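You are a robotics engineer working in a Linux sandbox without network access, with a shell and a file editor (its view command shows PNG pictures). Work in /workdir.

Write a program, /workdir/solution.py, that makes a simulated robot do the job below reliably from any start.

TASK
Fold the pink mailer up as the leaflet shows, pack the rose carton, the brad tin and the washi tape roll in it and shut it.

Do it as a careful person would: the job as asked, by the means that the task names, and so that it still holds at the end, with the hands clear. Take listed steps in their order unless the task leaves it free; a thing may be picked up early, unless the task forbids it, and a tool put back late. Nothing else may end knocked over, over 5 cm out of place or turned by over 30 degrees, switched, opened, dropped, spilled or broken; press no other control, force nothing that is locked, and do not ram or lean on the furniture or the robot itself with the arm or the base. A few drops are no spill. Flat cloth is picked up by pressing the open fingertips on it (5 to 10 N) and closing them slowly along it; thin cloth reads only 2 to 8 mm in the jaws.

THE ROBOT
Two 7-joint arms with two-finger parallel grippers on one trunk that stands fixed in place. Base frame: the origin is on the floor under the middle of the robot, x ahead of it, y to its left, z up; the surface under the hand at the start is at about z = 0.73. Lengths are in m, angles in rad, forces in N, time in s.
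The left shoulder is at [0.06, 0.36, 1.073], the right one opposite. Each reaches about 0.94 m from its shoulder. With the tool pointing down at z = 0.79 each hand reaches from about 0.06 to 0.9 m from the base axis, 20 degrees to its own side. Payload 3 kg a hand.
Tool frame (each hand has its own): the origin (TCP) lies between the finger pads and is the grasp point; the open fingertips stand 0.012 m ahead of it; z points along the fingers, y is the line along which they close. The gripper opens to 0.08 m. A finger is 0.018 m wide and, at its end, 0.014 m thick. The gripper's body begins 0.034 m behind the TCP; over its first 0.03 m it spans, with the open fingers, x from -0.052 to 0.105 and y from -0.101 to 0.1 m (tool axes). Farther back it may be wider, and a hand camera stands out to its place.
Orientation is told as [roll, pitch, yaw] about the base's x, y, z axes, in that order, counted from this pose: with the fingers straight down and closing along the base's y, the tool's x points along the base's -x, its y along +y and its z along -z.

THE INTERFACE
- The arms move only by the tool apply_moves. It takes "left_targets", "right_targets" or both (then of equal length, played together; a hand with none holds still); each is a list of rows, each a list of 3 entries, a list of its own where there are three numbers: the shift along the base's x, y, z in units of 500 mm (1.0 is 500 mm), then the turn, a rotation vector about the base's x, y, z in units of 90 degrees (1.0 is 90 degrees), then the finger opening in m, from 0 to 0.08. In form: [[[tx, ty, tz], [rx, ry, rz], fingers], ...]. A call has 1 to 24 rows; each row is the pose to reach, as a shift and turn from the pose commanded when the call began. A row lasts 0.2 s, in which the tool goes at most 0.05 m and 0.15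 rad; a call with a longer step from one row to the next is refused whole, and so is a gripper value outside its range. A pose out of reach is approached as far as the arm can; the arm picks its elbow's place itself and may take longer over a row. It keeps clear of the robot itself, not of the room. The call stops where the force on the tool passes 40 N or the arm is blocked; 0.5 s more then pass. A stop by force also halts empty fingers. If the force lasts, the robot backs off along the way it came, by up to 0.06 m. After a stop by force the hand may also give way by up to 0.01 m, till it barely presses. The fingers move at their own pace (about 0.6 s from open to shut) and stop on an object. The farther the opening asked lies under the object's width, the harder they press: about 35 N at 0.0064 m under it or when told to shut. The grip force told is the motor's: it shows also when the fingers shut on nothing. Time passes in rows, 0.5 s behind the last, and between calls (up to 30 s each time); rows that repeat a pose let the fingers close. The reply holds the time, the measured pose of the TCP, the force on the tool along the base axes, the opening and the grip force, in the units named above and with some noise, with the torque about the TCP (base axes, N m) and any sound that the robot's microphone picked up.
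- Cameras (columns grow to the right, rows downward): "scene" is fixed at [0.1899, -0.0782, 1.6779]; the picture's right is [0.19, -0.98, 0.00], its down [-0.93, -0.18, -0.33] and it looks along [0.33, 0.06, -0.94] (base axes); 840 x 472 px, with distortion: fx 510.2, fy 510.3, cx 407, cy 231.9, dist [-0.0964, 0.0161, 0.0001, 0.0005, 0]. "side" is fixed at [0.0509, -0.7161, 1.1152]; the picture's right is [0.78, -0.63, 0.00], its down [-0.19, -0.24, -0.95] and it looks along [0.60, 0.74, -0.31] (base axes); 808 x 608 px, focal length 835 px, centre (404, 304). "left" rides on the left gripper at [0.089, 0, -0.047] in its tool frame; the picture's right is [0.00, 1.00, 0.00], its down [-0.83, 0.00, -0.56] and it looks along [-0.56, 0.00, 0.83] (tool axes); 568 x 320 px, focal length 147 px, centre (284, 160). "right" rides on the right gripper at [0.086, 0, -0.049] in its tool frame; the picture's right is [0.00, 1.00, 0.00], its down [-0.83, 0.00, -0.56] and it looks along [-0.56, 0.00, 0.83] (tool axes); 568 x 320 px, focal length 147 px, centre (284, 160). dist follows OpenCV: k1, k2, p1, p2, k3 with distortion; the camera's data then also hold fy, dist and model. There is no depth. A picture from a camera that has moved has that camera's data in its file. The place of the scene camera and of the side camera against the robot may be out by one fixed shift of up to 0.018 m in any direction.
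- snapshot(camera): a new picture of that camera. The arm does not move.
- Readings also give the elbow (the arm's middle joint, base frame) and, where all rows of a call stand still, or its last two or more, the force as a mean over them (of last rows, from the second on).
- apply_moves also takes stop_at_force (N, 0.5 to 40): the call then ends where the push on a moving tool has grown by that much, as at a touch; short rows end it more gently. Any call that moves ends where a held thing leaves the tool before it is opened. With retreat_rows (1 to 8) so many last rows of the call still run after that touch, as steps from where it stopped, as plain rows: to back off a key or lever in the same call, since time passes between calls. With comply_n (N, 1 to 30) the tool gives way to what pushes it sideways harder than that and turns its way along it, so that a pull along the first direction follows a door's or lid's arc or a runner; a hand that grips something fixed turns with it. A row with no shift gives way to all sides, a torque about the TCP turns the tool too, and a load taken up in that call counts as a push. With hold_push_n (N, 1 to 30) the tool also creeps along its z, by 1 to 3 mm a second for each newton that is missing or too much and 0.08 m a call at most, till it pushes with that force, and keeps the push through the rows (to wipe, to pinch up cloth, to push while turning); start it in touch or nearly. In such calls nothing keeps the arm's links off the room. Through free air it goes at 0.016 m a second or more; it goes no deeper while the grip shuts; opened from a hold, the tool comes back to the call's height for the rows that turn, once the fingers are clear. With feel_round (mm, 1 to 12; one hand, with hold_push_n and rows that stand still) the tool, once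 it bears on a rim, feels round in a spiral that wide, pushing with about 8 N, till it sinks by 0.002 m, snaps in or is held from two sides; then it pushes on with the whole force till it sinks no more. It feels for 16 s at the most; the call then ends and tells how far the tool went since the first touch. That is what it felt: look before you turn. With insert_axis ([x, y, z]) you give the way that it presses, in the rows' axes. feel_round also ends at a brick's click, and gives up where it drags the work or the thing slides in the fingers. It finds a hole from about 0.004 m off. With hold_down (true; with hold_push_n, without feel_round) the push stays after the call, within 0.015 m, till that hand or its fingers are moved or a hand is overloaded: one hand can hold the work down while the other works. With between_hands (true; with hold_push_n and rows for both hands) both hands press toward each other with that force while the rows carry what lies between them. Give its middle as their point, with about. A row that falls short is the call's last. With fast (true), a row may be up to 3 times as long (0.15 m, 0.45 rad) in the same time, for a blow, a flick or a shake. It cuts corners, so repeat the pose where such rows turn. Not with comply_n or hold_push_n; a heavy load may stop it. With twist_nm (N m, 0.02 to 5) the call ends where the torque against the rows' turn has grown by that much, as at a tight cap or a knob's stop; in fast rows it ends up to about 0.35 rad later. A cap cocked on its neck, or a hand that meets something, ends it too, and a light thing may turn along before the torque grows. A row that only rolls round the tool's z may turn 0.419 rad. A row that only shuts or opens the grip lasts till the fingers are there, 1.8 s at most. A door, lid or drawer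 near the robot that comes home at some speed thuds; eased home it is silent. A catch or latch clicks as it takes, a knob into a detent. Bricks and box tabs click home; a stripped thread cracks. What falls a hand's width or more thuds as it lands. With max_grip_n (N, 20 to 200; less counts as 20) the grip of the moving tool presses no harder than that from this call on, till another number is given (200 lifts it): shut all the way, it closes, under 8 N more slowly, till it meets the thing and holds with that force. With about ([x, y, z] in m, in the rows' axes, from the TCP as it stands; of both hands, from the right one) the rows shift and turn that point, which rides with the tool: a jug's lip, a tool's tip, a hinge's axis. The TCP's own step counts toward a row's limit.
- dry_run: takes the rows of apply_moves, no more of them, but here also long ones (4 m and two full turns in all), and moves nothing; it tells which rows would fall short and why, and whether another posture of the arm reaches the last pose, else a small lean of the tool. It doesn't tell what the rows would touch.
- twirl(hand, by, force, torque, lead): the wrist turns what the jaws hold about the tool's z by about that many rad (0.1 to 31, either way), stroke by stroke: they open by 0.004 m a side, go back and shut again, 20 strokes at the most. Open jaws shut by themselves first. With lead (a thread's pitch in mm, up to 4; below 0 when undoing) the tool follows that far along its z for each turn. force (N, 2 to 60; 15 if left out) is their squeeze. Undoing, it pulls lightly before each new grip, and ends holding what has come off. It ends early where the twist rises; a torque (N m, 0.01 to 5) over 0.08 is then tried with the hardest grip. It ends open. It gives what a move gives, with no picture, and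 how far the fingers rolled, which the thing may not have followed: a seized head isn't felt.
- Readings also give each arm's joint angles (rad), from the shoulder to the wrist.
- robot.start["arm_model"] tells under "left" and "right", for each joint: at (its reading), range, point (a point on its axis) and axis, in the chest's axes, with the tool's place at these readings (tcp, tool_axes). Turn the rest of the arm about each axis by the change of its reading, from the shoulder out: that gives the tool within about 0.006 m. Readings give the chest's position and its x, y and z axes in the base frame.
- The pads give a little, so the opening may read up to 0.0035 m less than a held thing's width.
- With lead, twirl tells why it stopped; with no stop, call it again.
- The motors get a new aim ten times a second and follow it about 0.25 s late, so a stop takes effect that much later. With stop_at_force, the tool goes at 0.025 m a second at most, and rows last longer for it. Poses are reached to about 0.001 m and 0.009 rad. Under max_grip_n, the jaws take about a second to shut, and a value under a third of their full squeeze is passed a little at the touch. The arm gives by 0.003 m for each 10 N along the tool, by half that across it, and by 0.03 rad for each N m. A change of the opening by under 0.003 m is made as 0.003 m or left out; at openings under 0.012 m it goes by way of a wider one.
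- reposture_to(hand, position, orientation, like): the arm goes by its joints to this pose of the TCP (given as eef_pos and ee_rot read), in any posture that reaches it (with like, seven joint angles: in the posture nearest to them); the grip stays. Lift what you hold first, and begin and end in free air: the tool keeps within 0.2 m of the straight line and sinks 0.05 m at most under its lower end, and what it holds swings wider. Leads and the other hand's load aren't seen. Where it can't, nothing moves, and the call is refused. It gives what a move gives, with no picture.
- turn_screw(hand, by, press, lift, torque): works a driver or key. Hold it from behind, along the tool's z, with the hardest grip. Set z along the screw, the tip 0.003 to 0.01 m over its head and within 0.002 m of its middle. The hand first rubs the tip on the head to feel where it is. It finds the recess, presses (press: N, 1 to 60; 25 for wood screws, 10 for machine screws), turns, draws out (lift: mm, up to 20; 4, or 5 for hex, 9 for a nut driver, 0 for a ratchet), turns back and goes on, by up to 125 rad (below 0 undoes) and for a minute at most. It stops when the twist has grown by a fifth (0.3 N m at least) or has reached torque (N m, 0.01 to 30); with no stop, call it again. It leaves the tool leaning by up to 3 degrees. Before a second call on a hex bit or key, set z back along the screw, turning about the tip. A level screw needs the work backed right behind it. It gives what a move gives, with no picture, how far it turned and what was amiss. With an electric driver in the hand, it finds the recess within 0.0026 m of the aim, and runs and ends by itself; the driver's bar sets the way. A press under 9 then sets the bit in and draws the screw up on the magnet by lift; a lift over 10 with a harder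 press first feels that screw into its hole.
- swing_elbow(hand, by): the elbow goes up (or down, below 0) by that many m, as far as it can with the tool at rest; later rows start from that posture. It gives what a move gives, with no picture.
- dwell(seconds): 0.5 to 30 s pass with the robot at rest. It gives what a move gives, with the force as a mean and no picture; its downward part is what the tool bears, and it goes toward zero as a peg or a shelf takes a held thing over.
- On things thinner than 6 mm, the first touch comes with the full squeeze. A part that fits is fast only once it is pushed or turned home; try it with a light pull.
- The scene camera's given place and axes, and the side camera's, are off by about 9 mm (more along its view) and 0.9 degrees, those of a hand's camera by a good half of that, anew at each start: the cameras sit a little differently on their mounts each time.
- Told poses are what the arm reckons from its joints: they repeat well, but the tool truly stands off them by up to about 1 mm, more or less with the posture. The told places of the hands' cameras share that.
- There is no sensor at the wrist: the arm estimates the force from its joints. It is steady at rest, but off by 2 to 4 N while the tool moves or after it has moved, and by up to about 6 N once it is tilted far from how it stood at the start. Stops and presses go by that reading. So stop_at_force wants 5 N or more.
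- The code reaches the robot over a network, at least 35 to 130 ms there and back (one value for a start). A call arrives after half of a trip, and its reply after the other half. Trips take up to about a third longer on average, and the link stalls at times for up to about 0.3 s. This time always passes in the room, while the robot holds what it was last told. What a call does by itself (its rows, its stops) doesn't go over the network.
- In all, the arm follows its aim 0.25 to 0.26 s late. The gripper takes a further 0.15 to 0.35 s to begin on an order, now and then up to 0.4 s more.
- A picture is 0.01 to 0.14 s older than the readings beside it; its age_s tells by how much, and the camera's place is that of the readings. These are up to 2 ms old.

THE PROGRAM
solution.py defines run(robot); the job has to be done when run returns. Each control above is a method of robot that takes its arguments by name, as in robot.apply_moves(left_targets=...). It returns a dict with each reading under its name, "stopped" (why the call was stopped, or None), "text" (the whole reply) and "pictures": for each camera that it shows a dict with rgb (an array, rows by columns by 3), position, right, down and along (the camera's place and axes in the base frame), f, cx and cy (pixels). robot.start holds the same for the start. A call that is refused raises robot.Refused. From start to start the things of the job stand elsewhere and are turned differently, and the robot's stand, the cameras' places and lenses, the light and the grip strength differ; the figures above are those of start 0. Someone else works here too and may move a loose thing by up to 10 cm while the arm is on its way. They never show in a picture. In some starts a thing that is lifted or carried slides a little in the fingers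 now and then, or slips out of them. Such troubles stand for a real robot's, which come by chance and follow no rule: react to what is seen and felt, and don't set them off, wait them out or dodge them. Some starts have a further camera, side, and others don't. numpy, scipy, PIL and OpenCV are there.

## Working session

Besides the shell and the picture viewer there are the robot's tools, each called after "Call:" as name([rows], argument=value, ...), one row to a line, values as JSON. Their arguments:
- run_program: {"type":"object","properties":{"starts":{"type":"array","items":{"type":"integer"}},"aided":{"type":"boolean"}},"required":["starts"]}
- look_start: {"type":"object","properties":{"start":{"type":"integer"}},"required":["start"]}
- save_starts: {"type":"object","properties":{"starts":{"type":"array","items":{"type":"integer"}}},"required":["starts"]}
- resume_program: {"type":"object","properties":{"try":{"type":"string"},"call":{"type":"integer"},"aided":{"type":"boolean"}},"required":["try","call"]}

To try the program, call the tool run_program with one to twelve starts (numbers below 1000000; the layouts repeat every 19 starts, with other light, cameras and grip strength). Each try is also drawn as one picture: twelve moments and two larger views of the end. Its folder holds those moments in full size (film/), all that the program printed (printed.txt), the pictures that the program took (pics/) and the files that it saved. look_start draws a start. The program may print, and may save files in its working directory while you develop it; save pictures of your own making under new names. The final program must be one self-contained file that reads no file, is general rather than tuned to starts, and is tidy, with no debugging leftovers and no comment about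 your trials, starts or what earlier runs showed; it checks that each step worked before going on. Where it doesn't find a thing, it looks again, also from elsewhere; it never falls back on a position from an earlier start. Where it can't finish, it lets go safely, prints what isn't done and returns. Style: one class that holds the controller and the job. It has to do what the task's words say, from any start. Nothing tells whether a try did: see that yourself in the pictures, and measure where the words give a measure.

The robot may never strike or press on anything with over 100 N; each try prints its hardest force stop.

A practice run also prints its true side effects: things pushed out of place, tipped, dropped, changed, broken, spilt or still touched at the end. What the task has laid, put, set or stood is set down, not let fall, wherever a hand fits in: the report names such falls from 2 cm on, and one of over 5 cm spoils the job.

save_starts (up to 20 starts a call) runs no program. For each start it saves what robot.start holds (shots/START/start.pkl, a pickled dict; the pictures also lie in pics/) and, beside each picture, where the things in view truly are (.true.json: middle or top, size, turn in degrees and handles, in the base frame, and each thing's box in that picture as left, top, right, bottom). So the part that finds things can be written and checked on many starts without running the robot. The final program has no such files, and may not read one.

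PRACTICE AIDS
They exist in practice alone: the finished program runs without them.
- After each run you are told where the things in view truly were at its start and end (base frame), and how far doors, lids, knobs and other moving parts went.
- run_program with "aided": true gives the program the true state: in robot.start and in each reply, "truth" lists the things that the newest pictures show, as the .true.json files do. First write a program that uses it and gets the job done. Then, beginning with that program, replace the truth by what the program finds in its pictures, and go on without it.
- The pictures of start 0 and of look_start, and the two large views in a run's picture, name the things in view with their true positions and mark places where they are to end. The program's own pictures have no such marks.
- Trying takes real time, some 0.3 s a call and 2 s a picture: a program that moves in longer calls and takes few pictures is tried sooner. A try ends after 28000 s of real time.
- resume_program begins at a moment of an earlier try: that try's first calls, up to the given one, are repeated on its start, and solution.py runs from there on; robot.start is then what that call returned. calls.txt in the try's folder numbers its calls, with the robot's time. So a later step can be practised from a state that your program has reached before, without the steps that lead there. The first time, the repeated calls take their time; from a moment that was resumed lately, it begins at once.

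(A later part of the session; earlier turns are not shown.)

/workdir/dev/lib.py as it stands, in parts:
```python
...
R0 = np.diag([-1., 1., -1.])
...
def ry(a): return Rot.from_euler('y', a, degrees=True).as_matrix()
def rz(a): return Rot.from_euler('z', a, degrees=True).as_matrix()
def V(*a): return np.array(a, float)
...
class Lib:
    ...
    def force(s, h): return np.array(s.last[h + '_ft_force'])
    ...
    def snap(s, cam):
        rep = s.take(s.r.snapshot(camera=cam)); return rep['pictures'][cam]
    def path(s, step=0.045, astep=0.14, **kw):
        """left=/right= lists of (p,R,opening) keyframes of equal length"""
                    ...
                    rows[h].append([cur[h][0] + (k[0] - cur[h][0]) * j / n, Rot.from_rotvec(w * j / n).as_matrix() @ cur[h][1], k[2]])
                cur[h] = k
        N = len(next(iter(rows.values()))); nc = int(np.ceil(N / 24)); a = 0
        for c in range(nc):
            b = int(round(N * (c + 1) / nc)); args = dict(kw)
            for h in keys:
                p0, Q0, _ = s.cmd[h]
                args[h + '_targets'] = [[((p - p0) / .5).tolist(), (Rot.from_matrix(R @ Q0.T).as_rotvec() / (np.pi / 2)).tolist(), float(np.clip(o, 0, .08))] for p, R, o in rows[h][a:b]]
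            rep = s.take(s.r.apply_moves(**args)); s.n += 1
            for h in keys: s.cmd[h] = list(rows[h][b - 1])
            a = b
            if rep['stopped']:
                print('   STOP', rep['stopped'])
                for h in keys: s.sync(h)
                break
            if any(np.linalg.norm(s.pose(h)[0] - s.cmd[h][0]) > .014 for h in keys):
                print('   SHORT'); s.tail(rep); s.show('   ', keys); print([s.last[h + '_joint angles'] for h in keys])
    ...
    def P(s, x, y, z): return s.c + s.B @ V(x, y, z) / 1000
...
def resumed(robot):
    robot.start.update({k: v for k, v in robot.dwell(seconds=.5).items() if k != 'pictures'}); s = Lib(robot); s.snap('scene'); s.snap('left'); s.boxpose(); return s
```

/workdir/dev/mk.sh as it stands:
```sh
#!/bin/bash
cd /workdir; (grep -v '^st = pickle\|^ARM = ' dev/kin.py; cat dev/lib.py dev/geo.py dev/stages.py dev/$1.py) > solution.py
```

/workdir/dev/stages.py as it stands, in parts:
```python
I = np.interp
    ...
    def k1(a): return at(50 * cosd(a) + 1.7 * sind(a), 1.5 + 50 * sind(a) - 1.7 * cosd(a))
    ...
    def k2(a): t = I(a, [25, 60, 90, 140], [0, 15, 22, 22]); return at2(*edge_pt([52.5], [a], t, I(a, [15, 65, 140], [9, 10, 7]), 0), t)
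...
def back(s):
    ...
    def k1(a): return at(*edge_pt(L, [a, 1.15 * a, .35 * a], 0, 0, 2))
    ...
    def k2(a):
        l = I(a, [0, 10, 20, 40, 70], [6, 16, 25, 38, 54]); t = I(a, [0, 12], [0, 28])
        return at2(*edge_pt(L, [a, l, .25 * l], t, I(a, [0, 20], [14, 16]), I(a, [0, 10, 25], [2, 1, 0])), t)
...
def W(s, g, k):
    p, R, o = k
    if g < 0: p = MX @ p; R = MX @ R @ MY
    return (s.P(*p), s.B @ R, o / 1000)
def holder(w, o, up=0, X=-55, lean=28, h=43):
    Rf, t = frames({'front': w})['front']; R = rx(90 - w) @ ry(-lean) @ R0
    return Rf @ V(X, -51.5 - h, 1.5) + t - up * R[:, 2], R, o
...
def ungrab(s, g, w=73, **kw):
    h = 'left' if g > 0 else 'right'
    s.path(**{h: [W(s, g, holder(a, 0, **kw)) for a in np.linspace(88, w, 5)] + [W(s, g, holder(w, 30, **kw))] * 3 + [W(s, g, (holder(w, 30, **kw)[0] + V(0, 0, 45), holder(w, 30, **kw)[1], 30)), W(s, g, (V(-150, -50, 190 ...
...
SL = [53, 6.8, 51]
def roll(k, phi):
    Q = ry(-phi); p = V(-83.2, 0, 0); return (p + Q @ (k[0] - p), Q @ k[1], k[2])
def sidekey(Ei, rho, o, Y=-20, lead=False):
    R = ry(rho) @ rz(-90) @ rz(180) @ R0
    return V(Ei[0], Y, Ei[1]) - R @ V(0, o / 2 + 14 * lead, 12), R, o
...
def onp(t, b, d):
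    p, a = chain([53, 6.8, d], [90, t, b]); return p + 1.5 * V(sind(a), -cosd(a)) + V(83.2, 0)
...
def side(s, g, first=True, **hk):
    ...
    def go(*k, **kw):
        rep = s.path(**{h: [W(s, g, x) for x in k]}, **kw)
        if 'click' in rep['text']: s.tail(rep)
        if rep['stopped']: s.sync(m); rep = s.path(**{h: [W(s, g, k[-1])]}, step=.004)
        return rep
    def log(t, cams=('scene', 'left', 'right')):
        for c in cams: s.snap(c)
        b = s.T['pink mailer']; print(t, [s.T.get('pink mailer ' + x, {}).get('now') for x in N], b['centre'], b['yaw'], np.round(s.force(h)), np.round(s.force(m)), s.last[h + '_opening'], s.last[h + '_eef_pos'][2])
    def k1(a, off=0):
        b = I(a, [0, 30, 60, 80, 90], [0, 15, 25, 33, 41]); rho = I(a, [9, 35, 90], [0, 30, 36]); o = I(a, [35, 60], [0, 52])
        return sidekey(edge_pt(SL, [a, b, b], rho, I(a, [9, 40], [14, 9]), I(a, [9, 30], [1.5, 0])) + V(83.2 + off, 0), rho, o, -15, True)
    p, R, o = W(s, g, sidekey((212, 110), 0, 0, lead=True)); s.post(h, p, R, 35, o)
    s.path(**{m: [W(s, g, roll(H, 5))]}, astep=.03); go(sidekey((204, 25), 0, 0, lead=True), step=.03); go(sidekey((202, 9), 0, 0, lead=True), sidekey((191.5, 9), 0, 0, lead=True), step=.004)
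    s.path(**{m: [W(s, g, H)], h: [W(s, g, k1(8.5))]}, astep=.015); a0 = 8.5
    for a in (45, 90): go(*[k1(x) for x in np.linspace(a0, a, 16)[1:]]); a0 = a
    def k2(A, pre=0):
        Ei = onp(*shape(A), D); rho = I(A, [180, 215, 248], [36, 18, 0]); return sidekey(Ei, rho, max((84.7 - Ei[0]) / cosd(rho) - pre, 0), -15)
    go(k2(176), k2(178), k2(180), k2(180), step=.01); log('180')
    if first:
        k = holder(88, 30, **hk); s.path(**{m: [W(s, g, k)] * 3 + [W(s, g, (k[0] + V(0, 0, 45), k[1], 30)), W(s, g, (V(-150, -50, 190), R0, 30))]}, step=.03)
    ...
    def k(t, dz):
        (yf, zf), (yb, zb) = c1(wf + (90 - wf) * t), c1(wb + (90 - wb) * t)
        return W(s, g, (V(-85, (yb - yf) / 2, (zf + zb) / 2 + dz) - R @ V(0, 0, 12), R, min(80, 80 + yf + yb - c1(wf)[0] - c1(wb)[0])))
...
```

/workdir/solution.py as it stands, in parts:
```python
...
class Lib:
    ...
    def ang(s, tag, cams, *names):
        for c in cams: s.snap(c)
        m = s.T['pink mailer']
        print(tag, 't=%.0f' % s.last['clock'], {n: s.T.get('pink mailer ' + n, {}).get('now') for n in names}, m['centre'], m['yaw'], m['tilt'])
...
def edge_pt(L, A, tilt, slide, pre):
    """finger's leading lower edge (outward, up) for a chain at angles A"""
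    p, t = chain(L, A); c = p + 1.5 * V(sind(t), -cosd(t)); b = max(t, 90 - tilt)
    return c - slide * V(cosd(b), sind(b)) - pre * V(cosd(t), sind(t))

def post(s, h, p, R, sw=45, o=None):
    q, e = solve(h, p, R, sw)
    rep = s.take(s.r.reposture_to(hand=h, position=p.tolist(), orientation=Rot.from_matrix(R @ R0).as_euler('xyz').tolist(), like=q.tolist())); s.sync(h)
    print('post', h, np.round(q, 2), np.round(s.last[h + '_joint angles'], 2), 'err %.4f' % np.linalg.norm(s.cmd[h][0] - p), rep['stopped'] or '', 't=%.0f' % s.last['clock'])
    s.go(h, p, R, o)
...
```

Call:
resume_program(try="024_start13", call=186, aided=true)

```text
start 13: the program ran to its end; ended at 365 s after 115 calls; force stops 0; side effects: none; picture: runs/029_start13/film.png
truly, at the start (base frame, m): pink mailer middle [0.475, -0.059, 0.731], turned -173.0 degrees; rose carton middle [0.489, 0.405, 0.746], turned -5.0 degrees; pink mailer inside top [0.476, -0.063, 0.733], turned -173.0 degrees; brad tin middle [0.471, 0.317, 0.746], turned -11.0 degrees; washi tape roll middle [0.454, 0.229, 0.746], turned -11.0 degrees; small project board middle [0.471, 0.317, 0.733], turned -11.0 degrees; pink mailer right outer wall middle [0.366, -0.072, 0.731], turned to -0.0 degrees (shut 90.0, open 0.0); pink mailer right front ear middle [0.365, 0.005, 0.731], turned to -0.0 degrees (shut 90.0, open 0.0); pink mailer right wall top middle [0.336, -0.076, 0.731], turned to -0.0 degrees (shut 90.0, open 0.0); pink mailer front wall middle [0.466, 0.018, 0.731], turned to 0.0 degrees (shut 90.0, open 0.0); pink mailer right back ear middle [0.383, -0.147, 0.731], turned to 0.0 degrees (shut 90.0, open 0.0); pink mailer right inner wall middle [0.307, -0.079, 0.731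], turned to -0.0 degrees (shut 90.0, open 0.0); pink mailer back wall middle [0.484, -0.137, 0.731], turned to -0.0 degrees (shut 90.0, open 0.0); pink mailer left outer wall middle [0.584, -0.046, 0.731], turned to -0.0 degrees (shut 90.0, open 0.0); pink mailer left front ear middle [0.568, 0.029, 0.731], turned to -0.0 degrees (shut 90.0, open 0.0); pink mailer right lid wing middle [0.403, -0.224, 0.731], turned to 0.0 degrees (shut 90.0, open 0.0)
truly, at the end (base frame, m): pink mailer middle [0.496, -0.059, 0.731], turned -90.0 degrees; rose carton middle [0.489, 0.405, 0.746], turned -5.0 degrees; pink mailer inside top [0.5, -0.059, 0.733], turned -90.0 degrees; brad tin middle [0.471, 0.317, 0.746], turned -11.0 degrees; washi tape roll middle [0.454, 0.229, 0.746], turned -11.0 degrees; pink mailer right lid wing middle [0.576, -0.15, 0.827], turned to -1.5 degrees (shut 90.0, open 0.0); pink mailer right inner wall middle [0.496, -0.187, 0.768], turned to 6.3 degrees (shut 90.0, open 0.0); pink mailer left wall top middle [0.496, 0.021, 0.785], turned to 90.5 degrees (shut 90.0, open 0.0); pink mailer right front ear middle [0.465, -0.146, 0.757], turned to 71.5 degrees (shut 90.0, open 0.0); pink mailer right back ear middle [0.527, -0.146, 0.757], turned to 70.1 degrees (shut 90.0, open 0.0); pink mailer left lid wing middle [0.576, 0.032, 0.827], turned to 0.4 degrees (shut 90.0, open 0.0); pink mailer right wall top middle [0.496, -0.194, 0.74], turned to 94.0 degrees (shut 90.0, open 0.0); pink mailer right outer wall middle [0.496, -0.169, 0.734], turned to 5.6 degrees (shut 90.0, open 0.0); pink mailer left outer wall middle [0.496, 0.025, 0.758], turned to 89.4 degrees (shut 90.0, open 0.0); pink mailer left inner wall middle [0.496, 0.018, 0.759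], turned to 88.7 degrees (shut 90.0, open 0.0); pink mailer lid middle [0.576, -0.059, 0.826], turned to -31.6 degrees (shut 90.0, open 0.0)
truly, parts that move: pink mailer right outer wall turns from 90 (shut) to 0 (open) degrees: -0 at the start, -0.1 to 18.1 on the way, 5.6 at the end; pink mailer right front ear turns from 90 (shut) to 0 (open) degrees: -0 at the start, -0 to 96.5 on the way, 71.5 at the end; pink mailer right wall top turns from 90 (shut) to 0 (open) degrees: -0 at the start, -0 to 157.1 on the way, 94 at the end; pink mailer front wall turns from 90 (shut) to 0 (open) degrees: 0 at the start, 0 to 89.1 on the way, 88.3 at the end; pink mailer right back ear turns from 90 (shut) to 0 (open) degrees: 0 at the start, 0 to 97.8 on the way, 70.1 at the end; pink mailer right inner wall turns from 90 (shut) to 0 (open) degrees: -0 at the start, -0 to 14.3 on the way, 6.3 at the end; pink mailer back wall turns from 90 (shut) to 0 (open) degrees: -0 at the start, -0 to 88.6 on the way, 88.6 at the end; pink mailer left outer wall turns from 90 (shut) to 0 (open) degrees: -0 at the start, -0 to 90.5 on the way, 89.4 at the end
ow 2 (left hand): the held thing left the tool; the commanded pose is now the measured one
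A270 [89.6, 77.2, 101.8, 65.3, 87.7] [0.498, -0.06, 0.732] -91.0 [ 0.  0. -1.] [ 4. -0. 14.] 0.0094 0.7609
       ['heard: click']
down6 [90.0, 80.4, 100.0, 65.3, 88.0] [0.498, -0.06, 0.731] -91.0 [-0.  3.  4.] [ 4. -1. 14.] 0.0096 0.7553
down8 [90.0, 81.2, 99.2, 65.3, 88.0] [0.498, -0.06, 0.731] -91.0 [1. 3. 6.] [ 4. -2. 14.] 0.0096 0.754
down10 [90.2, 82.2, 97.9, 65.3, 88.0] [0.498, -0.06, 0.731] -91.0 [ 0.  5. 10.] [ 4. -1. 14.] 0.0098 0.7538
down12 [90.1, 89.7, 90.1, 65.3, 88.0] [0.498, -0.06, 0.731] -91.0 [-0.  5. 14.] [ 4. -2. 14.] 0.0101 0.753
down14 [90.3, 89.9, 89.5, 65.3, 88.0] [0.498, -0.06, 0.731] -91.0 [-1.  6. 18.] [ 4. -2. 14.] 0.0103 0.753
down16 [90.4, 90.1, 89.2, 65.3, 88.0] [0.498, -0.06, 0.731] -91.0 [-4.  6. 23.] [ 4. -2. 14.] 0.0103 0.753
up [90.4, 90.5, 89.2, 87.7, 88.1] [0.498, -0.06, 0.732] -91.0 [ 2.  1. -2.] [ 4. -2. 14.] 0.0305 0.9093
alone [89.4, 90.5, 88.7, 87.8, 88.0] [0.498, -0.06, 0.731] -90.0 [ 0.  3. -3.] [-1.  2.  1.] 0.0305 0.909
post left [-0.8   1.03  1.22  2.42 -1.35  0.46 -0.16] [-0.78  0.98  1.2   2.42 -1.31  0.42 -0.18] err 0.0004  t=314
grab t=320.8 l p=[ 0.4454 -0.0046  0.7741] err=[ 0.4  0.4 -0.4] aerr=0.1 F=[ 2.1  0.8 -1.3] o=0.0029
post right [-1.32  0.63  1.35  2.57 -1.04  0.73  0.9 ] [-1.3   0.58  1.34  2.57 -1.    0.69  0.87] err 0.0006  t=324
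180 [2.2, 153.8, 6.8, 88.6, 88.3] [0.496, -0.057, 0.732] -90.0 [ 2. -3.  3.] [ 2.  4. -2.] 0.0581 0.7827
A248 [0.2, 157.1, 6.4, 88.6, 88.3] [0.496, -0.058, 0.732] -90.0 [-1. -1.  3.] [ 3.  0. -3.] 0.0235 0.7607
A270 [-0.1, 156.8, 6.4, 88.6, 88.3] [0.495, -0.059, 0.732] -90.0 [ 0. -1.  6.] [ 3. -1. -2.] 0.0103 0.7618
down6 [-0.0, 156.8, 6.7, 88.6, 88.4] [0.495, -0.059, 0.732] -90.0 [-3. -3. 21.] [ 4. -1. -3.] 0.0103 0.7612
down8 [-0.1, 155.7, 8.5, 88.6, 88.4] [0.495, -0.059, 0.732] -90.0 [-4. -4. 26.] [ 5. -1. -4.] 0.0106 0.7608
down10 [-0.1, 153.8, 11.1, 88.6, 88.4] [0.495, -0.059, 0.732] -90.0 [-5. -4. 29.] [ 5. -2. -4.] 0.0108 0.7604
down12 [-0.1, 151.5, 14.3, 88.6, 88.4] [0.495, -0.059, 0.731] -90.0 [-7. -4. 35.] [ 5. -1. -2.] 0.011 0.7599
up [-0.1, 94.0, 6.3, 88.6, 88.3] [0.495, -0.058, 0.732] -90.0 [1. 1. 0.] [ 2.  1. -2.] 0.03 0.9101
end t=364 {'left outer wall': 89.4, 'left wall top': 90.5, 'left inner wall': 88.7, 'right outer wall': 5.6, 'right wall top': 94.0, 'right inner wall': 6.3, 'back wall': 88.6, 'front wall': 88.3, 'lid': -31.6} [0.496, -0.059, 0.731] -90.0 0
```

```bash
cd /workdir
head -20 runs/029_start13/printed.txt; ls runs/029_start13/film; grep -v snapshot runs/029_start13/calls.txt | sed -n '/^18[0-9]/,$p' | tr '\n' ';' | sed 's/apply_moves/m/g'
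```

```text
post left [-0.92  0.65  1.26  2.45 -1.    0.75  1.12] [-0.89  0.6   1.23  2.45 -0.95  0.71  1.09] err 0.0004  t=249
180 [90.3, 68.2, 21.6, 65.5, 88.0] [0.499, -0.06, 0.732] -90.0 [0. 2. 1.] [-2. -1.  1.] 0.0576 0.7828
free [90.0, 69.3, 21.0, 65.5, 81.4] [0.499, -0.061, 0.731] -90.0 [-0.  0.  1.] [-1.  1.  0.] 0.0576 0.7826
post right [-1.06  0.82  1.3   2.44 -0.9   0.57 -0.65] [-1.06  0.8   1.3   2.44 -0.88  0.56 -0.67] err 0.0003  t=270
press 6 [-1.  -2.2 12.7] t=280 {'back wall': 65.3, 'front wall': 81.6} [0.499, -0.061, 0.731] -90.0 0
closed t=284 {'back wall': 65.3, 'front wall': 87.6, 'right back ear': 72.6, 'right front ear': 72.6} [0.498, -0.06, 0.731] -91.0 0
 t=284.3 r p=[ 0.5    -0.15    0.7934] err=[1.5 0.1 6.2] aerr=0.5 F=[ 4.8 -1.4 15.8] o=0.0449
pressed [90.3, 70.5, 19.2, 65.3, 87.2] [0.498, -0.06, 0.731] -91.0 [ 0.  1. -0.] [ 6.  1. 14.] 0.0576 0.7827
A248 [90.4, 98.8, 58.5, 65.3, 87.5] [0.498, -0.061, 0.731] -91.0 [ 0.  2. -1.] [ 4. -1. 16.] 0.0242 0.7615
   STOP stopped in row 2 (left hand): the held thing left the tool; the commanded pose is now the measured one
   STOP stopped in row 2 (left hand): the held thing left the tool; the commanded pose is now the measured one
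A270 [89.6, 77.2, 101.8, 65.3, 87.7] [0.498, -0.06, 0.732] -91.0 [ 0.  0. -1.] [ 4. -0. 14.] 0.0094 0.7609
       ['heard: click']
down6 [90.0, 80.4, 100.0, 65.3, 88.0] [0.498, -0.06, 0.731] -91.0 [-0.  3.  4.] [ 4. -1. 14.] 0.0096 0.7553
down8 [90.0, 81.2, 99.2, 65.3, 88.0] [0.498, -0.06, 0.731] -91.0 [1. 3. 6.] [ 4. -2. 14.] 0.0096 0.754
down10 [90.2, 82.2, 97.9, 65.3, 88.0] [0.498, -0.06, 0.731] -91.0 [ 0.  5. 10.] [ 4. -1. 14.] 0.0098 0.7538
down12 [90.1, 89.7, 90.1, 65.3, 88.0] [0.498, -0.06, 0.731] -91.0 [-0.  5. 14.] [ 4. -2. 14.] 0.0101 0.753
down14 [90.3, 89.9, 89.5, 65.3, 88.0] [0.498, -0.06, 0.731] -91.0 [-1.  6. 18.] [ 4. -2. 14.] 0.0103 0.753
down16 [90.4, 90.1, 89.2, 65.3, 88.0] [0.498, -0.06, 0.731] -91.0 [-4.  6. 23.] [ 4. -2. 14.] 0.0103 0.753
up [90.4, 90.5, 89.2, 87.7, 88.1] [0.498, -0.06, 0.732] -91.0 [ 2.  1. -2.] [ 4. -2. 14.] 0.0305 0.9093
00_242s.png
01_265s.png
02_280s.png
03_291s.png
04_299s.png
05_302s.png
06_307s.png
07_321s.png
08_346s.png
09_354s.png
10_357s.png
11_365s.png
180 235.0 s m;181 238.6 s m;185 241.8 s m;186 243.7 s m;187 244.8 s dwell;190 248.9 s reposture_to;191 249.7 s m;192 250.9 s m;193 252.1 s m;194 254.3 s m;195 256.1 s m;196 259.7 s m;197 263.3 s m;198 264.8 s m;202 268.6 s m;206 270.4 s reposture_to;207 271.9 s m;208 273.1 s m;209 274.4 s m;210 275.2 s m;211 276.2 s m;212 277.0 s m;213 277.8 s m;214 278.6 s m;215 279.4 s m;216 280.2 s m;219 284.3 s m;222 286.3 s m;226 290.8 s m;230 293.0 s m;231 295.0 s m;235 296.4 s m;236 297.8 s m;238 298.9 s m;240 300.0 s m;242 301.1 s m;244 302.3 s m;246 303.4 s m;248 306.7 s m;252 308.5 s m;253 309.7 s m;257 311.3 s m;259 313.9 s reposture_to;260 315.2 s m;261 316.8 s m;262 319.2 s m;263 320.8 s m;265 324.3 s reposture_to;266 325.7 s m;267 326.9 s m;268 328.1 s m;269 330.3 s m;270 332.1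 s m;271 335.7 s m;272 339.3 s m;273 340.8 s m;277 345.8 s m;281 350.5 s m;285 351.8 s m;286 353.2 s m;288 354.4 s m;290 355.5 s m;292 356.6 s m;294 360.0 s m;298 364.3 s m;
```

View /workdir/runs/029_start13/film.png

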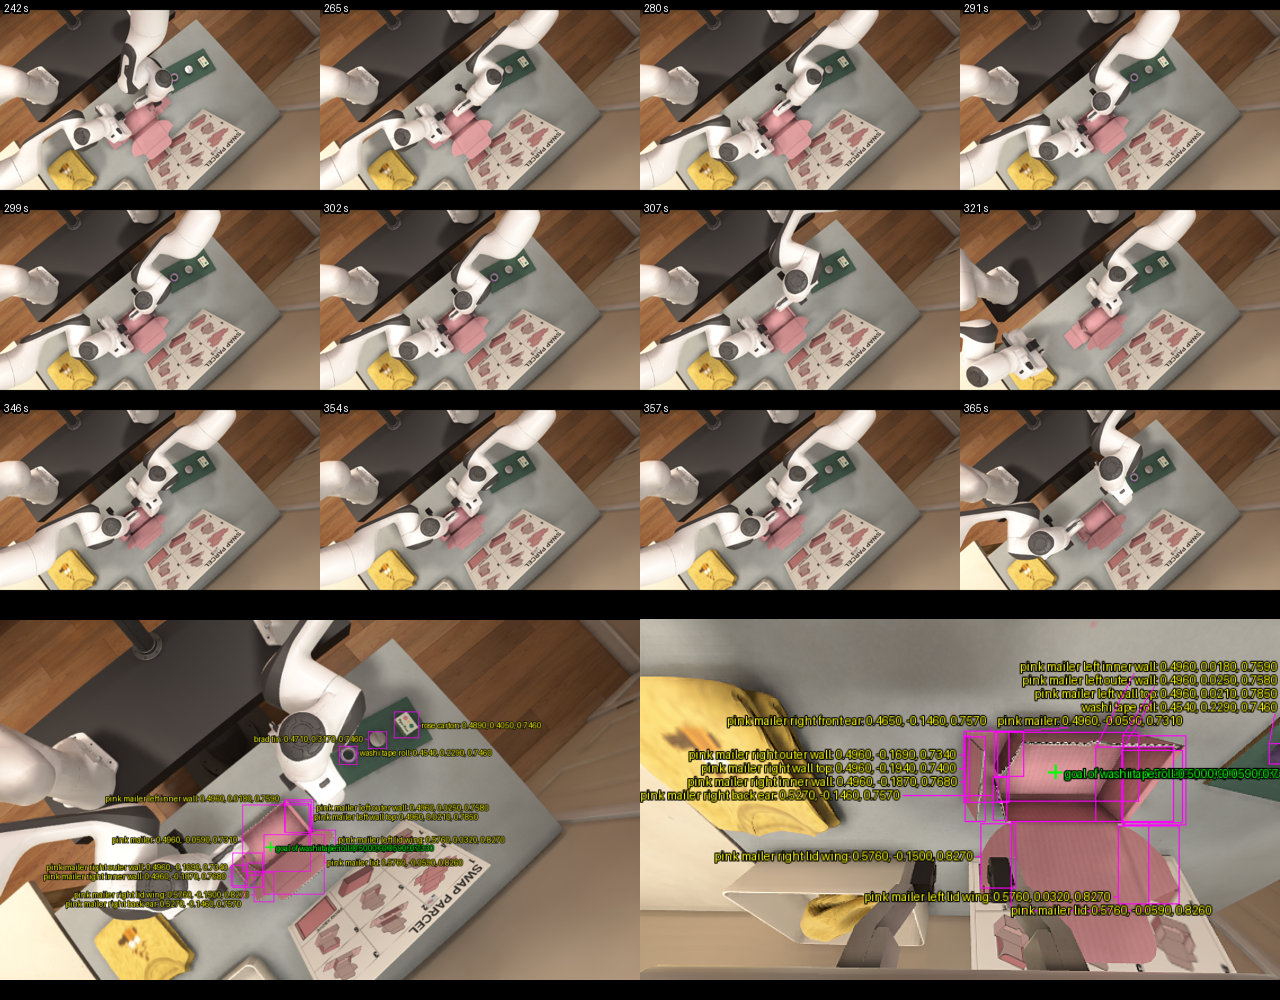

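```bash
cd /workdir
cat > dev/e16.py <<'EOF'
def tip(k, phi, dz=0):
    Q = ry(phi); p = V(83.2, 0, 1.5); return (p + Q @ (k[0] - p) - V(0, 0, dz), Q @ k[1], k[2])
def run(robot):
    s = resumed(robot); g = 1; h, m = 'right', 'left'; n = 'right '; s.cmd[m][2] = 0; H = holder(88, 0)
    N = (n + 'outer wall', n + 'wall top', n + 'inner wall', 'back wall', 'front wall', n + 'lid wing', n + 'back ear', n + 'front ear')
    def log(t, cams=('scene', 'left', 'right')):
        for c in cams: s.snap(c)
        b = s.T['pink mailer']; print(t, [s.T.get('pink mailer ' + x, {}).get('now') for x in N], b['centre'], b['yaw'], b['tilt'], np.round(s.force(m)), np.round(s.last[m + '_ft_torque'], 2), np.round(s.last[m + '_joint angles'], 2))
    s.go(h, s.P(400, -60, 260), s.B @ ry(30) @ rz(90) @ R0); log('0'); a0 = 0
    for a in (20, 45, 66):
        s.path(**{m: [W(s, g, tip(H, x, min(x / 10, 1))) for x in np.linspace(a0, a, 7)[1:]]}); a0 = a; log(str(a))
    s.path(**{m: [W(s, g, tip(H, x)) for x in np.linspace(66, 0, 12)[1:]]}); log('back')
EOF
dev/mk.sh e16
```

```text
(no output)
```

Call:
resume_program(try="029_start13", call=263, aided=true)

```text
start 13: the program ran to its end; ended at 335 s after 23 calls; force stops 0; side effects: swap box front is still touched; picture: runs/030_start13/film.png
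truly, at the start (base frame, m): pink mailer middle [0.475, -0.059, 0.731], turned -173.0 degrees; rose carton middle [0.489, 0.405, 0.746], turned -5.0 degrees; pink mailer inside top [0.476, -0.063, 0.733], turned -173.0 degrees; brad tin middle [0.471, 0.317, 0.746], turned -11.0 degrees; washi tape roll middle [0.454, 0.229, 0.746], turned -11.0 degrees; small project board middle [0.471, 0.317, 0.733], turned -11.0 degrees; pink mailer right outer wall middle [0.366, -0.072, 0.731], turned to -0.0 degrees (shut 90.0, open 0.0); pink mailer right front ear middle [0.365, 0.005, 0.731], turned to -0.0 degrees (shut 90.0, open 0.0); pink mailer right wall top middle [0.336, -0.076, 0.731], turned to -0.0 degrees (shut 90.0, open 0.0); pink mailer front wall middle [0.466, 0.018, 0.731], turned to 0.0 degrees (shut 90.0, open 0.0); pink mailer right back ear middle [0.383, -0.147, 0.731], turned to 0.0 degrees (shut 90.0, open 0.0); pink mailer right inner wall middle [0.307, -0.079, 0.731], turned to -0.0 degrees (shut 90.0, open 0.0); pink mailer back wall middle [0.484, -0.137, 0.731], turned to -0.0 degrees (shut 90.0, open 0.0); pink mailer left outer wall middle [0.584, -0.046, 0.731], turned to -0.0 degrees (shut 90.0, open 0.0); pink mailer left front ear middle [0.568, 0.029, 0.731], turned to -0.0 degrees (shut 90.0, open 0.0); pink mailer right lid wing middle [0.403, -0.224, 0.731], turned to 0.0 degrees (shut 90.0, open 0.0)
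truly, at the end (base frame, m): pink mailer middle [0.495, -0.074, 0.765], turned -91.0 degrees; rose carton middle [0.489, 0.405, 0.746], turned -5.0 degrees; pink mailer inside top [0.499, -0.074, 0.767], turned -91.0 degrees; brad tin middle [0.471, 0.317, 0.746], turned -11.0 degrees; pink mailer front wall middle [0.443, -0.063, 0.789], turned to 88.1 degrees (shut 90.0, open 0.0); pink mailer left inner wall middle [0.496, 0.006, 0.759], turned to 88.7 degrees (shut 90.0, open 0.0); pink mailer left wall top middle [0.497, 0.02, 0.781], turned to 90.5 degrees (shut 90.0, open 0.0); pink mailer left outer wall middle [0.497, 0.013, 0.756], turned to 89.4 degrees (shut 90.0, open 0.0); pink mailer back wall middle [0.547, -0.064, 0.79], turned to 88.0 degrees (shut 90.0, open 0.0); pink mailer right front ear middle [0.462, -0.143, 0.824], turned to 71.2 degrees (shut 90.0, open 0.0); pink mailer left lid wing middle [0.578, 0.046, 0.816], turned to 0.4 degrees (shut 90.0, open 0.0); pink mailer lid middle [0.576, -0.037, 0.852], turned to -31.5 degrees (shut 90.0, open 0.0); pink mailer right back ear middle [0.525, -0.144, 0.825], turned to 69.9 degrees (shut 90.0, open 0.0); pink mailer right outer wall middle [0.493, -0.174, 0.812], turned to 5.6 degrees (shut 90.0, open 0.0); pink mailer right wall top middle [0.492, -0.2, 0.827], turned to 1.3 degrees (shut 90.0, open 0.0); pink mailer right lid wing middle [0.575, -0.121, 0.89], turned to -1.5 degrees (shut 90.0, open 0.0)
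truly, parts that move: pink mailer right outer wall turns from 90 (shut) to 0 (open) degrees: -0 at the start, -0 to 19.7 on the way, 5.6 at the end; pink mailer right front ear turns from 90 (shut) to 0 (open) degrees: -0 at the start, -0 to 73.1 on the way, 71.2 at the end; pink mailer right wall top turns from 90 (shut) to 0 (open) degrees: -0 at the start, -0 to 12.6 on the way, 1.3 at the end; pink mailer front wall turns from 90 (shut) to 0 (open) degrees: 0 at the start, 0 to 89.1 on the way, 88.1 at the end; pink mailer right back ear turns from 90 (shut) to 0 (open) degrees: 0 at the start, 0 to 72.7 on the way, 69.9 at the end; pink mailer right inner wall turns from 90 (shut) to 0 (open) degrees: -0 at the start, -0 to -0 on the way, -0 at the end; pink mailer back wall turns from 90 (shut) to 0 (open) degrees: -0 at the start, -0 to 88.1 on the way, 88 at the end; pink mailer left outer wall turns from 90 (shut) to 0 (open) degrees: -0 at the start, -0 to 90.5 on the way, 89.4 at the end
0 [0.7, -0.0, None, 88.1, 89.1, -1.5, 70.1, 69.4] [0.497, -0.059, 0.732] -90.0 1 [ 2.  1. -2.] [-0.07  0.11 -0.01] [-0.52  1.09  0.96  2.25 -1.59  0.32  0.04]
20 [14.2, 3.1, None, 88.1, 88.2, -1.5, 70.0, 69.8] [0.496, -0.067, 0.762] -90.0 18 [ 0.  4. -1.] [-0.7   0.01  0.08] [-0.41  0.94  1.12  2.21 -1.25  0.73 -0.04]
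45 [16.7, 10.1, None, 87.5, 87.6, -1.5, 70.5, 70.6] [0.496, -0.099, 0.794] -90.0 34 [0. 0. 1.] [-0.27  0.1  -0.01] [-0.02  0.88  1.08  1.87 -1.    1.3  -0.09]
66 [19.7, 12.6, None, 86.8, 87.1, -1.5, 71.4, 71.9] [0.497, -0.14, 0.807] -90.0 41 [1. 3. 1.] [-0.37 -0.09  0.04] [ 0.43  1.02  0.9   1.34 -0.95  1.8  -0.17]
back [5.6, 1.3, None, 88.0, 88.1, -1.5, 69.9, 71.2] [0.495, -0.074, 0.765] -91.0 24 [ 2. -1. 15.] [0.04 0.05 0.1 ] [-0.52  1.06  0.96  2.26 -1.56  0.3   0.02]
```

```bash
cd /workdir
python3 - <<'EOF'
s=open('/workdir/dev/stages.py').read()
a=s.index("    p, R, o = W(s, g, sidekey((212, 110)"); b=s.index("    def k2(A, pre=0):\n        Ei = onp(")
new='''    def pad(E, rho=42):
        R = ry(rho) @ rz(90) @ R0; return V(E[0], -15, E[1]) - R @ V(0, -40, 12), R, 80
    def ka(a): return pad(edge_pt(SL, [a, I(a, [7, 28], [10, 28]), 0], 42, 9.5, 0) + V(83.2, 0))
    p, R, o = W(s, g, pad((215, 110))); s.post(h, p, R, 35, o)
    s.path(**{m: [W(s, g, roll(H, 7))]}, astep=.03); go(pad((212, 40)), step=.03); go(pad((208, 18)), pad((185, 18)), step=.008); log('under')
    s.path(**{m: [W(s, g, H), W(s, g, (H[0] - V(0, 0, 4), H[1], 0))]}, step=.003, astep=.03); log('down'); a0 = 7
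    for a in (28, 60, 91): go(*[ka(x) for x in np.linspace(a0, a, 8)[1:]]); a0 = a; log('A%d' % a)
    go(*[ka(x) for x in (80, 65, 50, 40)]); k = ka(40); go((k[0] + V(50, 0, 0), k[1], 80), (k[0] + V(115, 0, 10), k[1], 52), k1(25)); log('rel'); a0 = 25
    for a in (60, 90): go(*[k1(x) for x in np.linspace(a0, a, 8)[1:]]); a0 = a; log('B%d' % a)
'''
s=s[:a]+new+s[b:]
s=s.replace("b = I(a, [0, 30, 60, 80, 90], [0, 15, 25, 33, 41]); rho = I(a, [9, 35, 90], [0, 30, 36]); o = I(a, [35, 60], [0, 52])\n        return sidekey(edge_pt(SL, [a, b, b], rho, I(a, [9, 40], [14, 9]), I(a, [9, 30], [1.5, 0])) + V(83.2 + off, 0), rho, o, -15, True)",
 "b = I(a, [25, 45, 80, 90], [10, 14, 50, 82]); rho = I(a, [25, 60], [22, 36]); o = I(a, [25, 60], [20, 52])\n        return sidekey(edge_pt(SL, [a, .75 * b, .25 * b], rho, 10, 0) + V(83.2 + off, 0), rho, o, -15, True)")
s=s.replace("(k[0] + V(115, 0, 10), k[1], 52), k1(25))","(k[0] + V(105, 0, 0), k[1], 20), k1(25, 10))")
open('/workdir/dev/stages.py','w').write(s)
EOF
cat > dev/e17.py <<'EOF'
def run(robot):
    s = resumed(robot); s.cmd['left'][2] = 0
    side(s, 1, False); ungrab(s, 1, 88)
    s.ang('end', ['scene', 'left', 'right'], *[a + b for a in ('left ', 'right ') for b in ('outer wall', 'wall top', 'inner wall')], 'back wall', 'front wall', 'lid')
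EOF
dev/mk.sh e17; python3 - <<'EOF'
import numpy as np
exec(open('/workdir/solution.py').read())
R=ry(42)@rz(90)@R0; print(R, R@V(0,-40,12), sidekey((0,0),42,80))
EOF
```

```text
[[-0.     -0.7431 -0.6691]
 [-1.      0.      0.    ]
 [ 0.      0.6691 -0.7431]] [ 21.6962  -0.     -35.683 ] (array([ 37.7554, -20.    , -17.8475]), array([[ 0.    , -0.7431, -0.6691],
       [-1.    , -0.    ,  0.    ],
       [-0.    ,  0.6691, -0.7431]]), 80)
```

Call:
resume_program(try="029_start13", call=263, aided=true)

```text
start 13: the program ran to its end; ended at 375 s after 73 calls; force stops 0; side effects: none; picture: runs/031_start13/film.png
truly, at the start (base frame, m): pink mailer middle [0.475, -0.059, 0.731], turned -173.0 degrees; rose carton middle [0.489, 0.405, 0.746], turned -5.0 degrees; pink mailer inside top [0.476, -0.063, 0.733], turned -173.0 degrees; brad tin middle [0.471, 0.317, 0.746], turned -11.0 degrees; washi tape roll middle [0.454, 0.229, 0.746], turned -11.0 degrees; small project board middle [0.471, 0.317, 0.733], turned -11.0 degrees; pink mailer right outer wall middle [0.366, -0.072, 0.731], turned to -0.0 degrees (shut 90.0, open 0.0); pink mailer right front ear middle [0.365, 0.005, 0.731], turned to -0.0 degrees (shut 90.0, open 0.0); pink mailer right wall top middle [0.336, -0.076, 0.731], turned to -0.0 degrees (shut 90.0, open 0.0); pink mailer front wall middle [0.466, 0.018, 0.731], turned to 0.0 degrees (shut 90.0, open 0.0); pink mailer right back ear middle [0.383, -0.147, 0.731], turned to 0.0 degrees (shut 90.0, open 0.0); pink mailer right inner wall middle [0.307, -0.079, 0.731], turned to -0.0 degrees (shut 90.0, open 0.0); pink mailer back wall middle [0.484, -0.137, 0.731], turned to -0.0 degrees (shut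 90.0, open 0.0); pink mailer left outer wall middle [0.584, -0.046, 0.731], turned to -0.0 degrees (shut 90.0, open 0.0); pink mailer left front ear middle [0.568, 0.029, 0.731], turned to -0.0 degrees (shut 90.0, open 0.0); pink mailer right lid wing middle [0.403, -0.224, 0.731], turned to 0.0 degrees (shut 90.0, open 0.0)
truly, at the end (base frame, m): pink mailer middle [0.496, -0.059, 0.731], turned -90.0 degrees; rose carton middle [0.489, 0.405, 0.746], turned -5.0 degrees; pink mailer inside top [0.5, -0.059, 0.733], turned -90.0 degrees; brad tin middle [0.471, 0.317, 0.746], turned -11.0 degrees; washi tape roll middle [0.454, 0.229, 0.746], turned -11.0 degrees; pink mailer right lid wing middle [0.578, -0.15, 0.826], turned to -1.5 degrees (shut 90.0, open 0.0); pink mailer left wall top middle [0.496, 0.021, 0.785], turned to 90.5 degrees (shut 90.0, open 0.0); pink mailer right front ear middle [0.465, -0.146, 0.757], turned to 71.5 degrees (shut 90.0, open 0.0); pink mailer right back ear middle [0.527, -0.147, 0.757], turned to 70.1 degrees (shut 90.0, open 0.0); pink mailer right inner wall middle [0.496, -0.226, 0.743], turned to -0.9 degrees (shut 90.0, open 0.0); pink mailer left lid wing middle [0.577, 0.032, 0.827], turned to 0.4 degrees (shut 90.0, open 0.0); pink mailer right wall top middle [0.496, -0.199, 0.733], turned to 20.8 degrees (shut 90.0, open 0.0); pink mailer right outer wall middle [0.496, -0.169, 0.732], turned to 0.4 degrees (shut 90.0, open 0.0); pink mailer left outer wall middle [0.496, 0.024, 0.758], turned to 89.4 degrees (shut 90.0, open 0.0); pink mailer left inner wall middle [0.496, 0.017, 0.759], turned to 88.7 degrees (shut 90.0, open 0.0); pink mailer lid middle [0.577, -0.059, 0.826], turned to -31.9 degrees (shut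 90.0, open 0.0)
truly, parts that move: pink mailer right outer wall turns from 90 (shut) to 0 (open) degrees: -0 at the start, -0 to 15.9 on the way, 0.4 at the end; pink mailer right front ear turns from 90 (shut) to 0 (open) degrees: -0 at the start, -0 to 86.5 on the way, 71.5 at the end; pink mailer right wall top turns from 90 (shut) to 0 (open) degrees: -0 at the start, -0 to 37 on the way, 20.8 at the end; pink mailer front wall turns from 90 (shut) to 0 (open) degrees: 0 at the start, 0 to 89.1 on the way, 88.2 at the end; pink mailer right back ear turns from 90 (shut) to 0 (open) degrees: 0 at the start, 0 to 70.5 on the way, 70.1 at the end; pink mailer right inner wall turns from 90 (shut) to 0 (open) degrees: -0 at the start, -0.9 to 13.2 on the way, -0.9 at the end; pink mailer back wall turns from 90 (shut) to 0 (open) degrees: -0 at the start, -0 to 88.3 on the way, 88.3 at the end; pink mailer left outer wall turns from 90 (shut) to 0 (open) degrees: -0 at the start, -0 to 89.4 on the way, 89.4 at the end
post right [-1.4   0.62  1.37  2.64  0.3   0.43 -0.34] [-1.4   0.62  1.37  2.64  0.3   0.43 -0.33] err 0.0005  t=324
under [0.7, -0.0, -0.0, 88.2, 89.1] [0.495, -0.058, 0.743] -90.0 [-0. -2.  0.] [ 0.  2. -3.] 0.0799 0.7835
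down [8.8, 4.7, 4.0, 88.2, 89.1] [0.496, -0.059, 0.732] -90.0 [ 0. -3. -1.] [0. 3. 6.] 0.0799 0.7836
A28 [15.9, 37.0, 13.2, 87.8, 87.8] [0.497, -0.059, 0.732] -90.0 [-1. -1. -3.] [0. 1. 6.] 0.0799 0.8315
A60 [0.3, 20.8, -0.9, 87.9, 88.0] [0.496, -0.059, 0.732] -90.0 [0. 1. 0.] [0. 0. 7.] 0.0799 0.8619
A91 [0.3, 20.8, -0.9, 88.0, 88.1] [0.496, -0.059, 0.732] -90.0 [-1.  1. -1.] [ 1. -2.  6.] 0.0799 0.8632
rel [0.3, 20.8, -0.9, 88.1, 88.2] [0.496, -0.059, 0.732] -90.0 [-1.  0. -0.] [ 2. -1.  7.] 0.0197 0.7785
B60 [0.3, 20.8, -0.9, 88.1, 88.2] [0.496, -0.06, 0.732] -90.0 [ 0. -0. -1.] [2. 1. 8.] 0.0516 0.8121
B90 [0.3, 20.8, -0.9, 88.1, 88.2] [0.496, -0.059, 0.732] -90.0 [2. 0. 1.] [1. 0. 8.] 0.0518 0.7808
180 [0.3, 20.8, -0.9, 88.2, 88.2] [0.496, -0.059, 0.732] -90.0 [-2. -0.  0.] [1. 1. 6.] 0.0578 0.7814
A248 [0.3, 20.8, -0.9, 88.2, 88.2] [0.496, -0.059, 0.732] -90.0 [ 0. -2.  2.] [1. 1. 7.] 0.024 0.7603
A270 [0.3, 20.8, -0.9, 88.2, 88.2] [0.496, -0.059, 0.732] -90.0 [ 1. -0.  1.] [1. 2. 7.] 0.0098 0.7602
down6 [0.3, 20.8, -0.9, 88.2, 88.2] [0.496, -0.059, 0.732] -90.0 [-1.  0.  0.] [1. 2. 7.] 0.0098 0.7545
down8 [0.3, 20.8, -0.9, 88.2, 88.2] [0.496, -0.059, 0.732] -90.0 [-1. -1.  0.] [1. 2. 8.] 0.0098 0.7524
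down10 [0.3, 20.8, -0.9, 88.3, 88.2] [0.496, -0.059, 0.732] -90.0 [-1.  0.  1.] [0. 3. 8.] 0.0098 0.7502
down12 [0.3, 20.8, -0.9, 88.3, 88.2] [0.496, -0.059, 0.732] -90.0 [-1.  0.  2.] [1. 2. 8.] 0.0098 0.7478
down14 [0.3, 20.8, -0.9, 88.3, 88.2] [0.496, -0.059, 0.732] -90.0 [-1. -1.  2.] [1. 2. 8.] 0.0098 0.7465
down16 [0.3, 20.8, -0.9, 88.3, 88.2] [0.496, -0.059, 0.732] -90.0 [-0. -1.  6.] [2. 2. 8.] 0.0098 0.7464
up [0.3, 20.8, -0.9, 88.3, 88.2] [0.496, -0.059, 0.732] -90.0 [-1. -1. -0.] [-0.  4.  9.] 0.03 0.9101
end t=375 {'left outer wall': 89.4, 'left wall top': 90.5, 'left inner wall': 88.7, 'right outer wall': 0.4, 'right wall top': 20.8, 'right inner wall': -0.9, 'back wall': 88.3, 'front wall': 88.2, 'lid': -31.9} [0.496, -0.059, 0.731] -90.0 0
```

```bash
cd /workdir && python3 -c "
import cv2,numpy as np,glob
f=sorted(glob.glob('runs/031_start13/pics/*_right.png')); print(f)
ims=[cv2.resize(cv2.imread(n)[60:300,130:450],None,fx=2.3,fy=2.3,interpolation=cv2.INTER_CUBIC) for n in f[:4]]
cv2.imwrite('v/a.png',np.vstack([np.hstack(ims[:2]),np.hstack(ims[2:])]))"
```

```text
['runs/031_start13/pics/317_right.png', 'runs/031_start13/pics/321_right.png', 'runs/031_start13/pics/325_right.png', 'runs/031_start13/pics/329_right.png', 'runs/031_start13/pics/333_right.png', 'runs/031_start13/pics/338_right.png', 'runs/031_start13/pics/342_right.png', 'runs/031_start13/pics/346_right.png', 'runs/031_start13/pics/350_right.png', 'runs/031_start13/pics/354_right.png', 'runs/031_start13/pics/358_right.png', 'runs/031_start13/pics/375_right.png', 'runs/031_start13/pics/379_right.png']
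```

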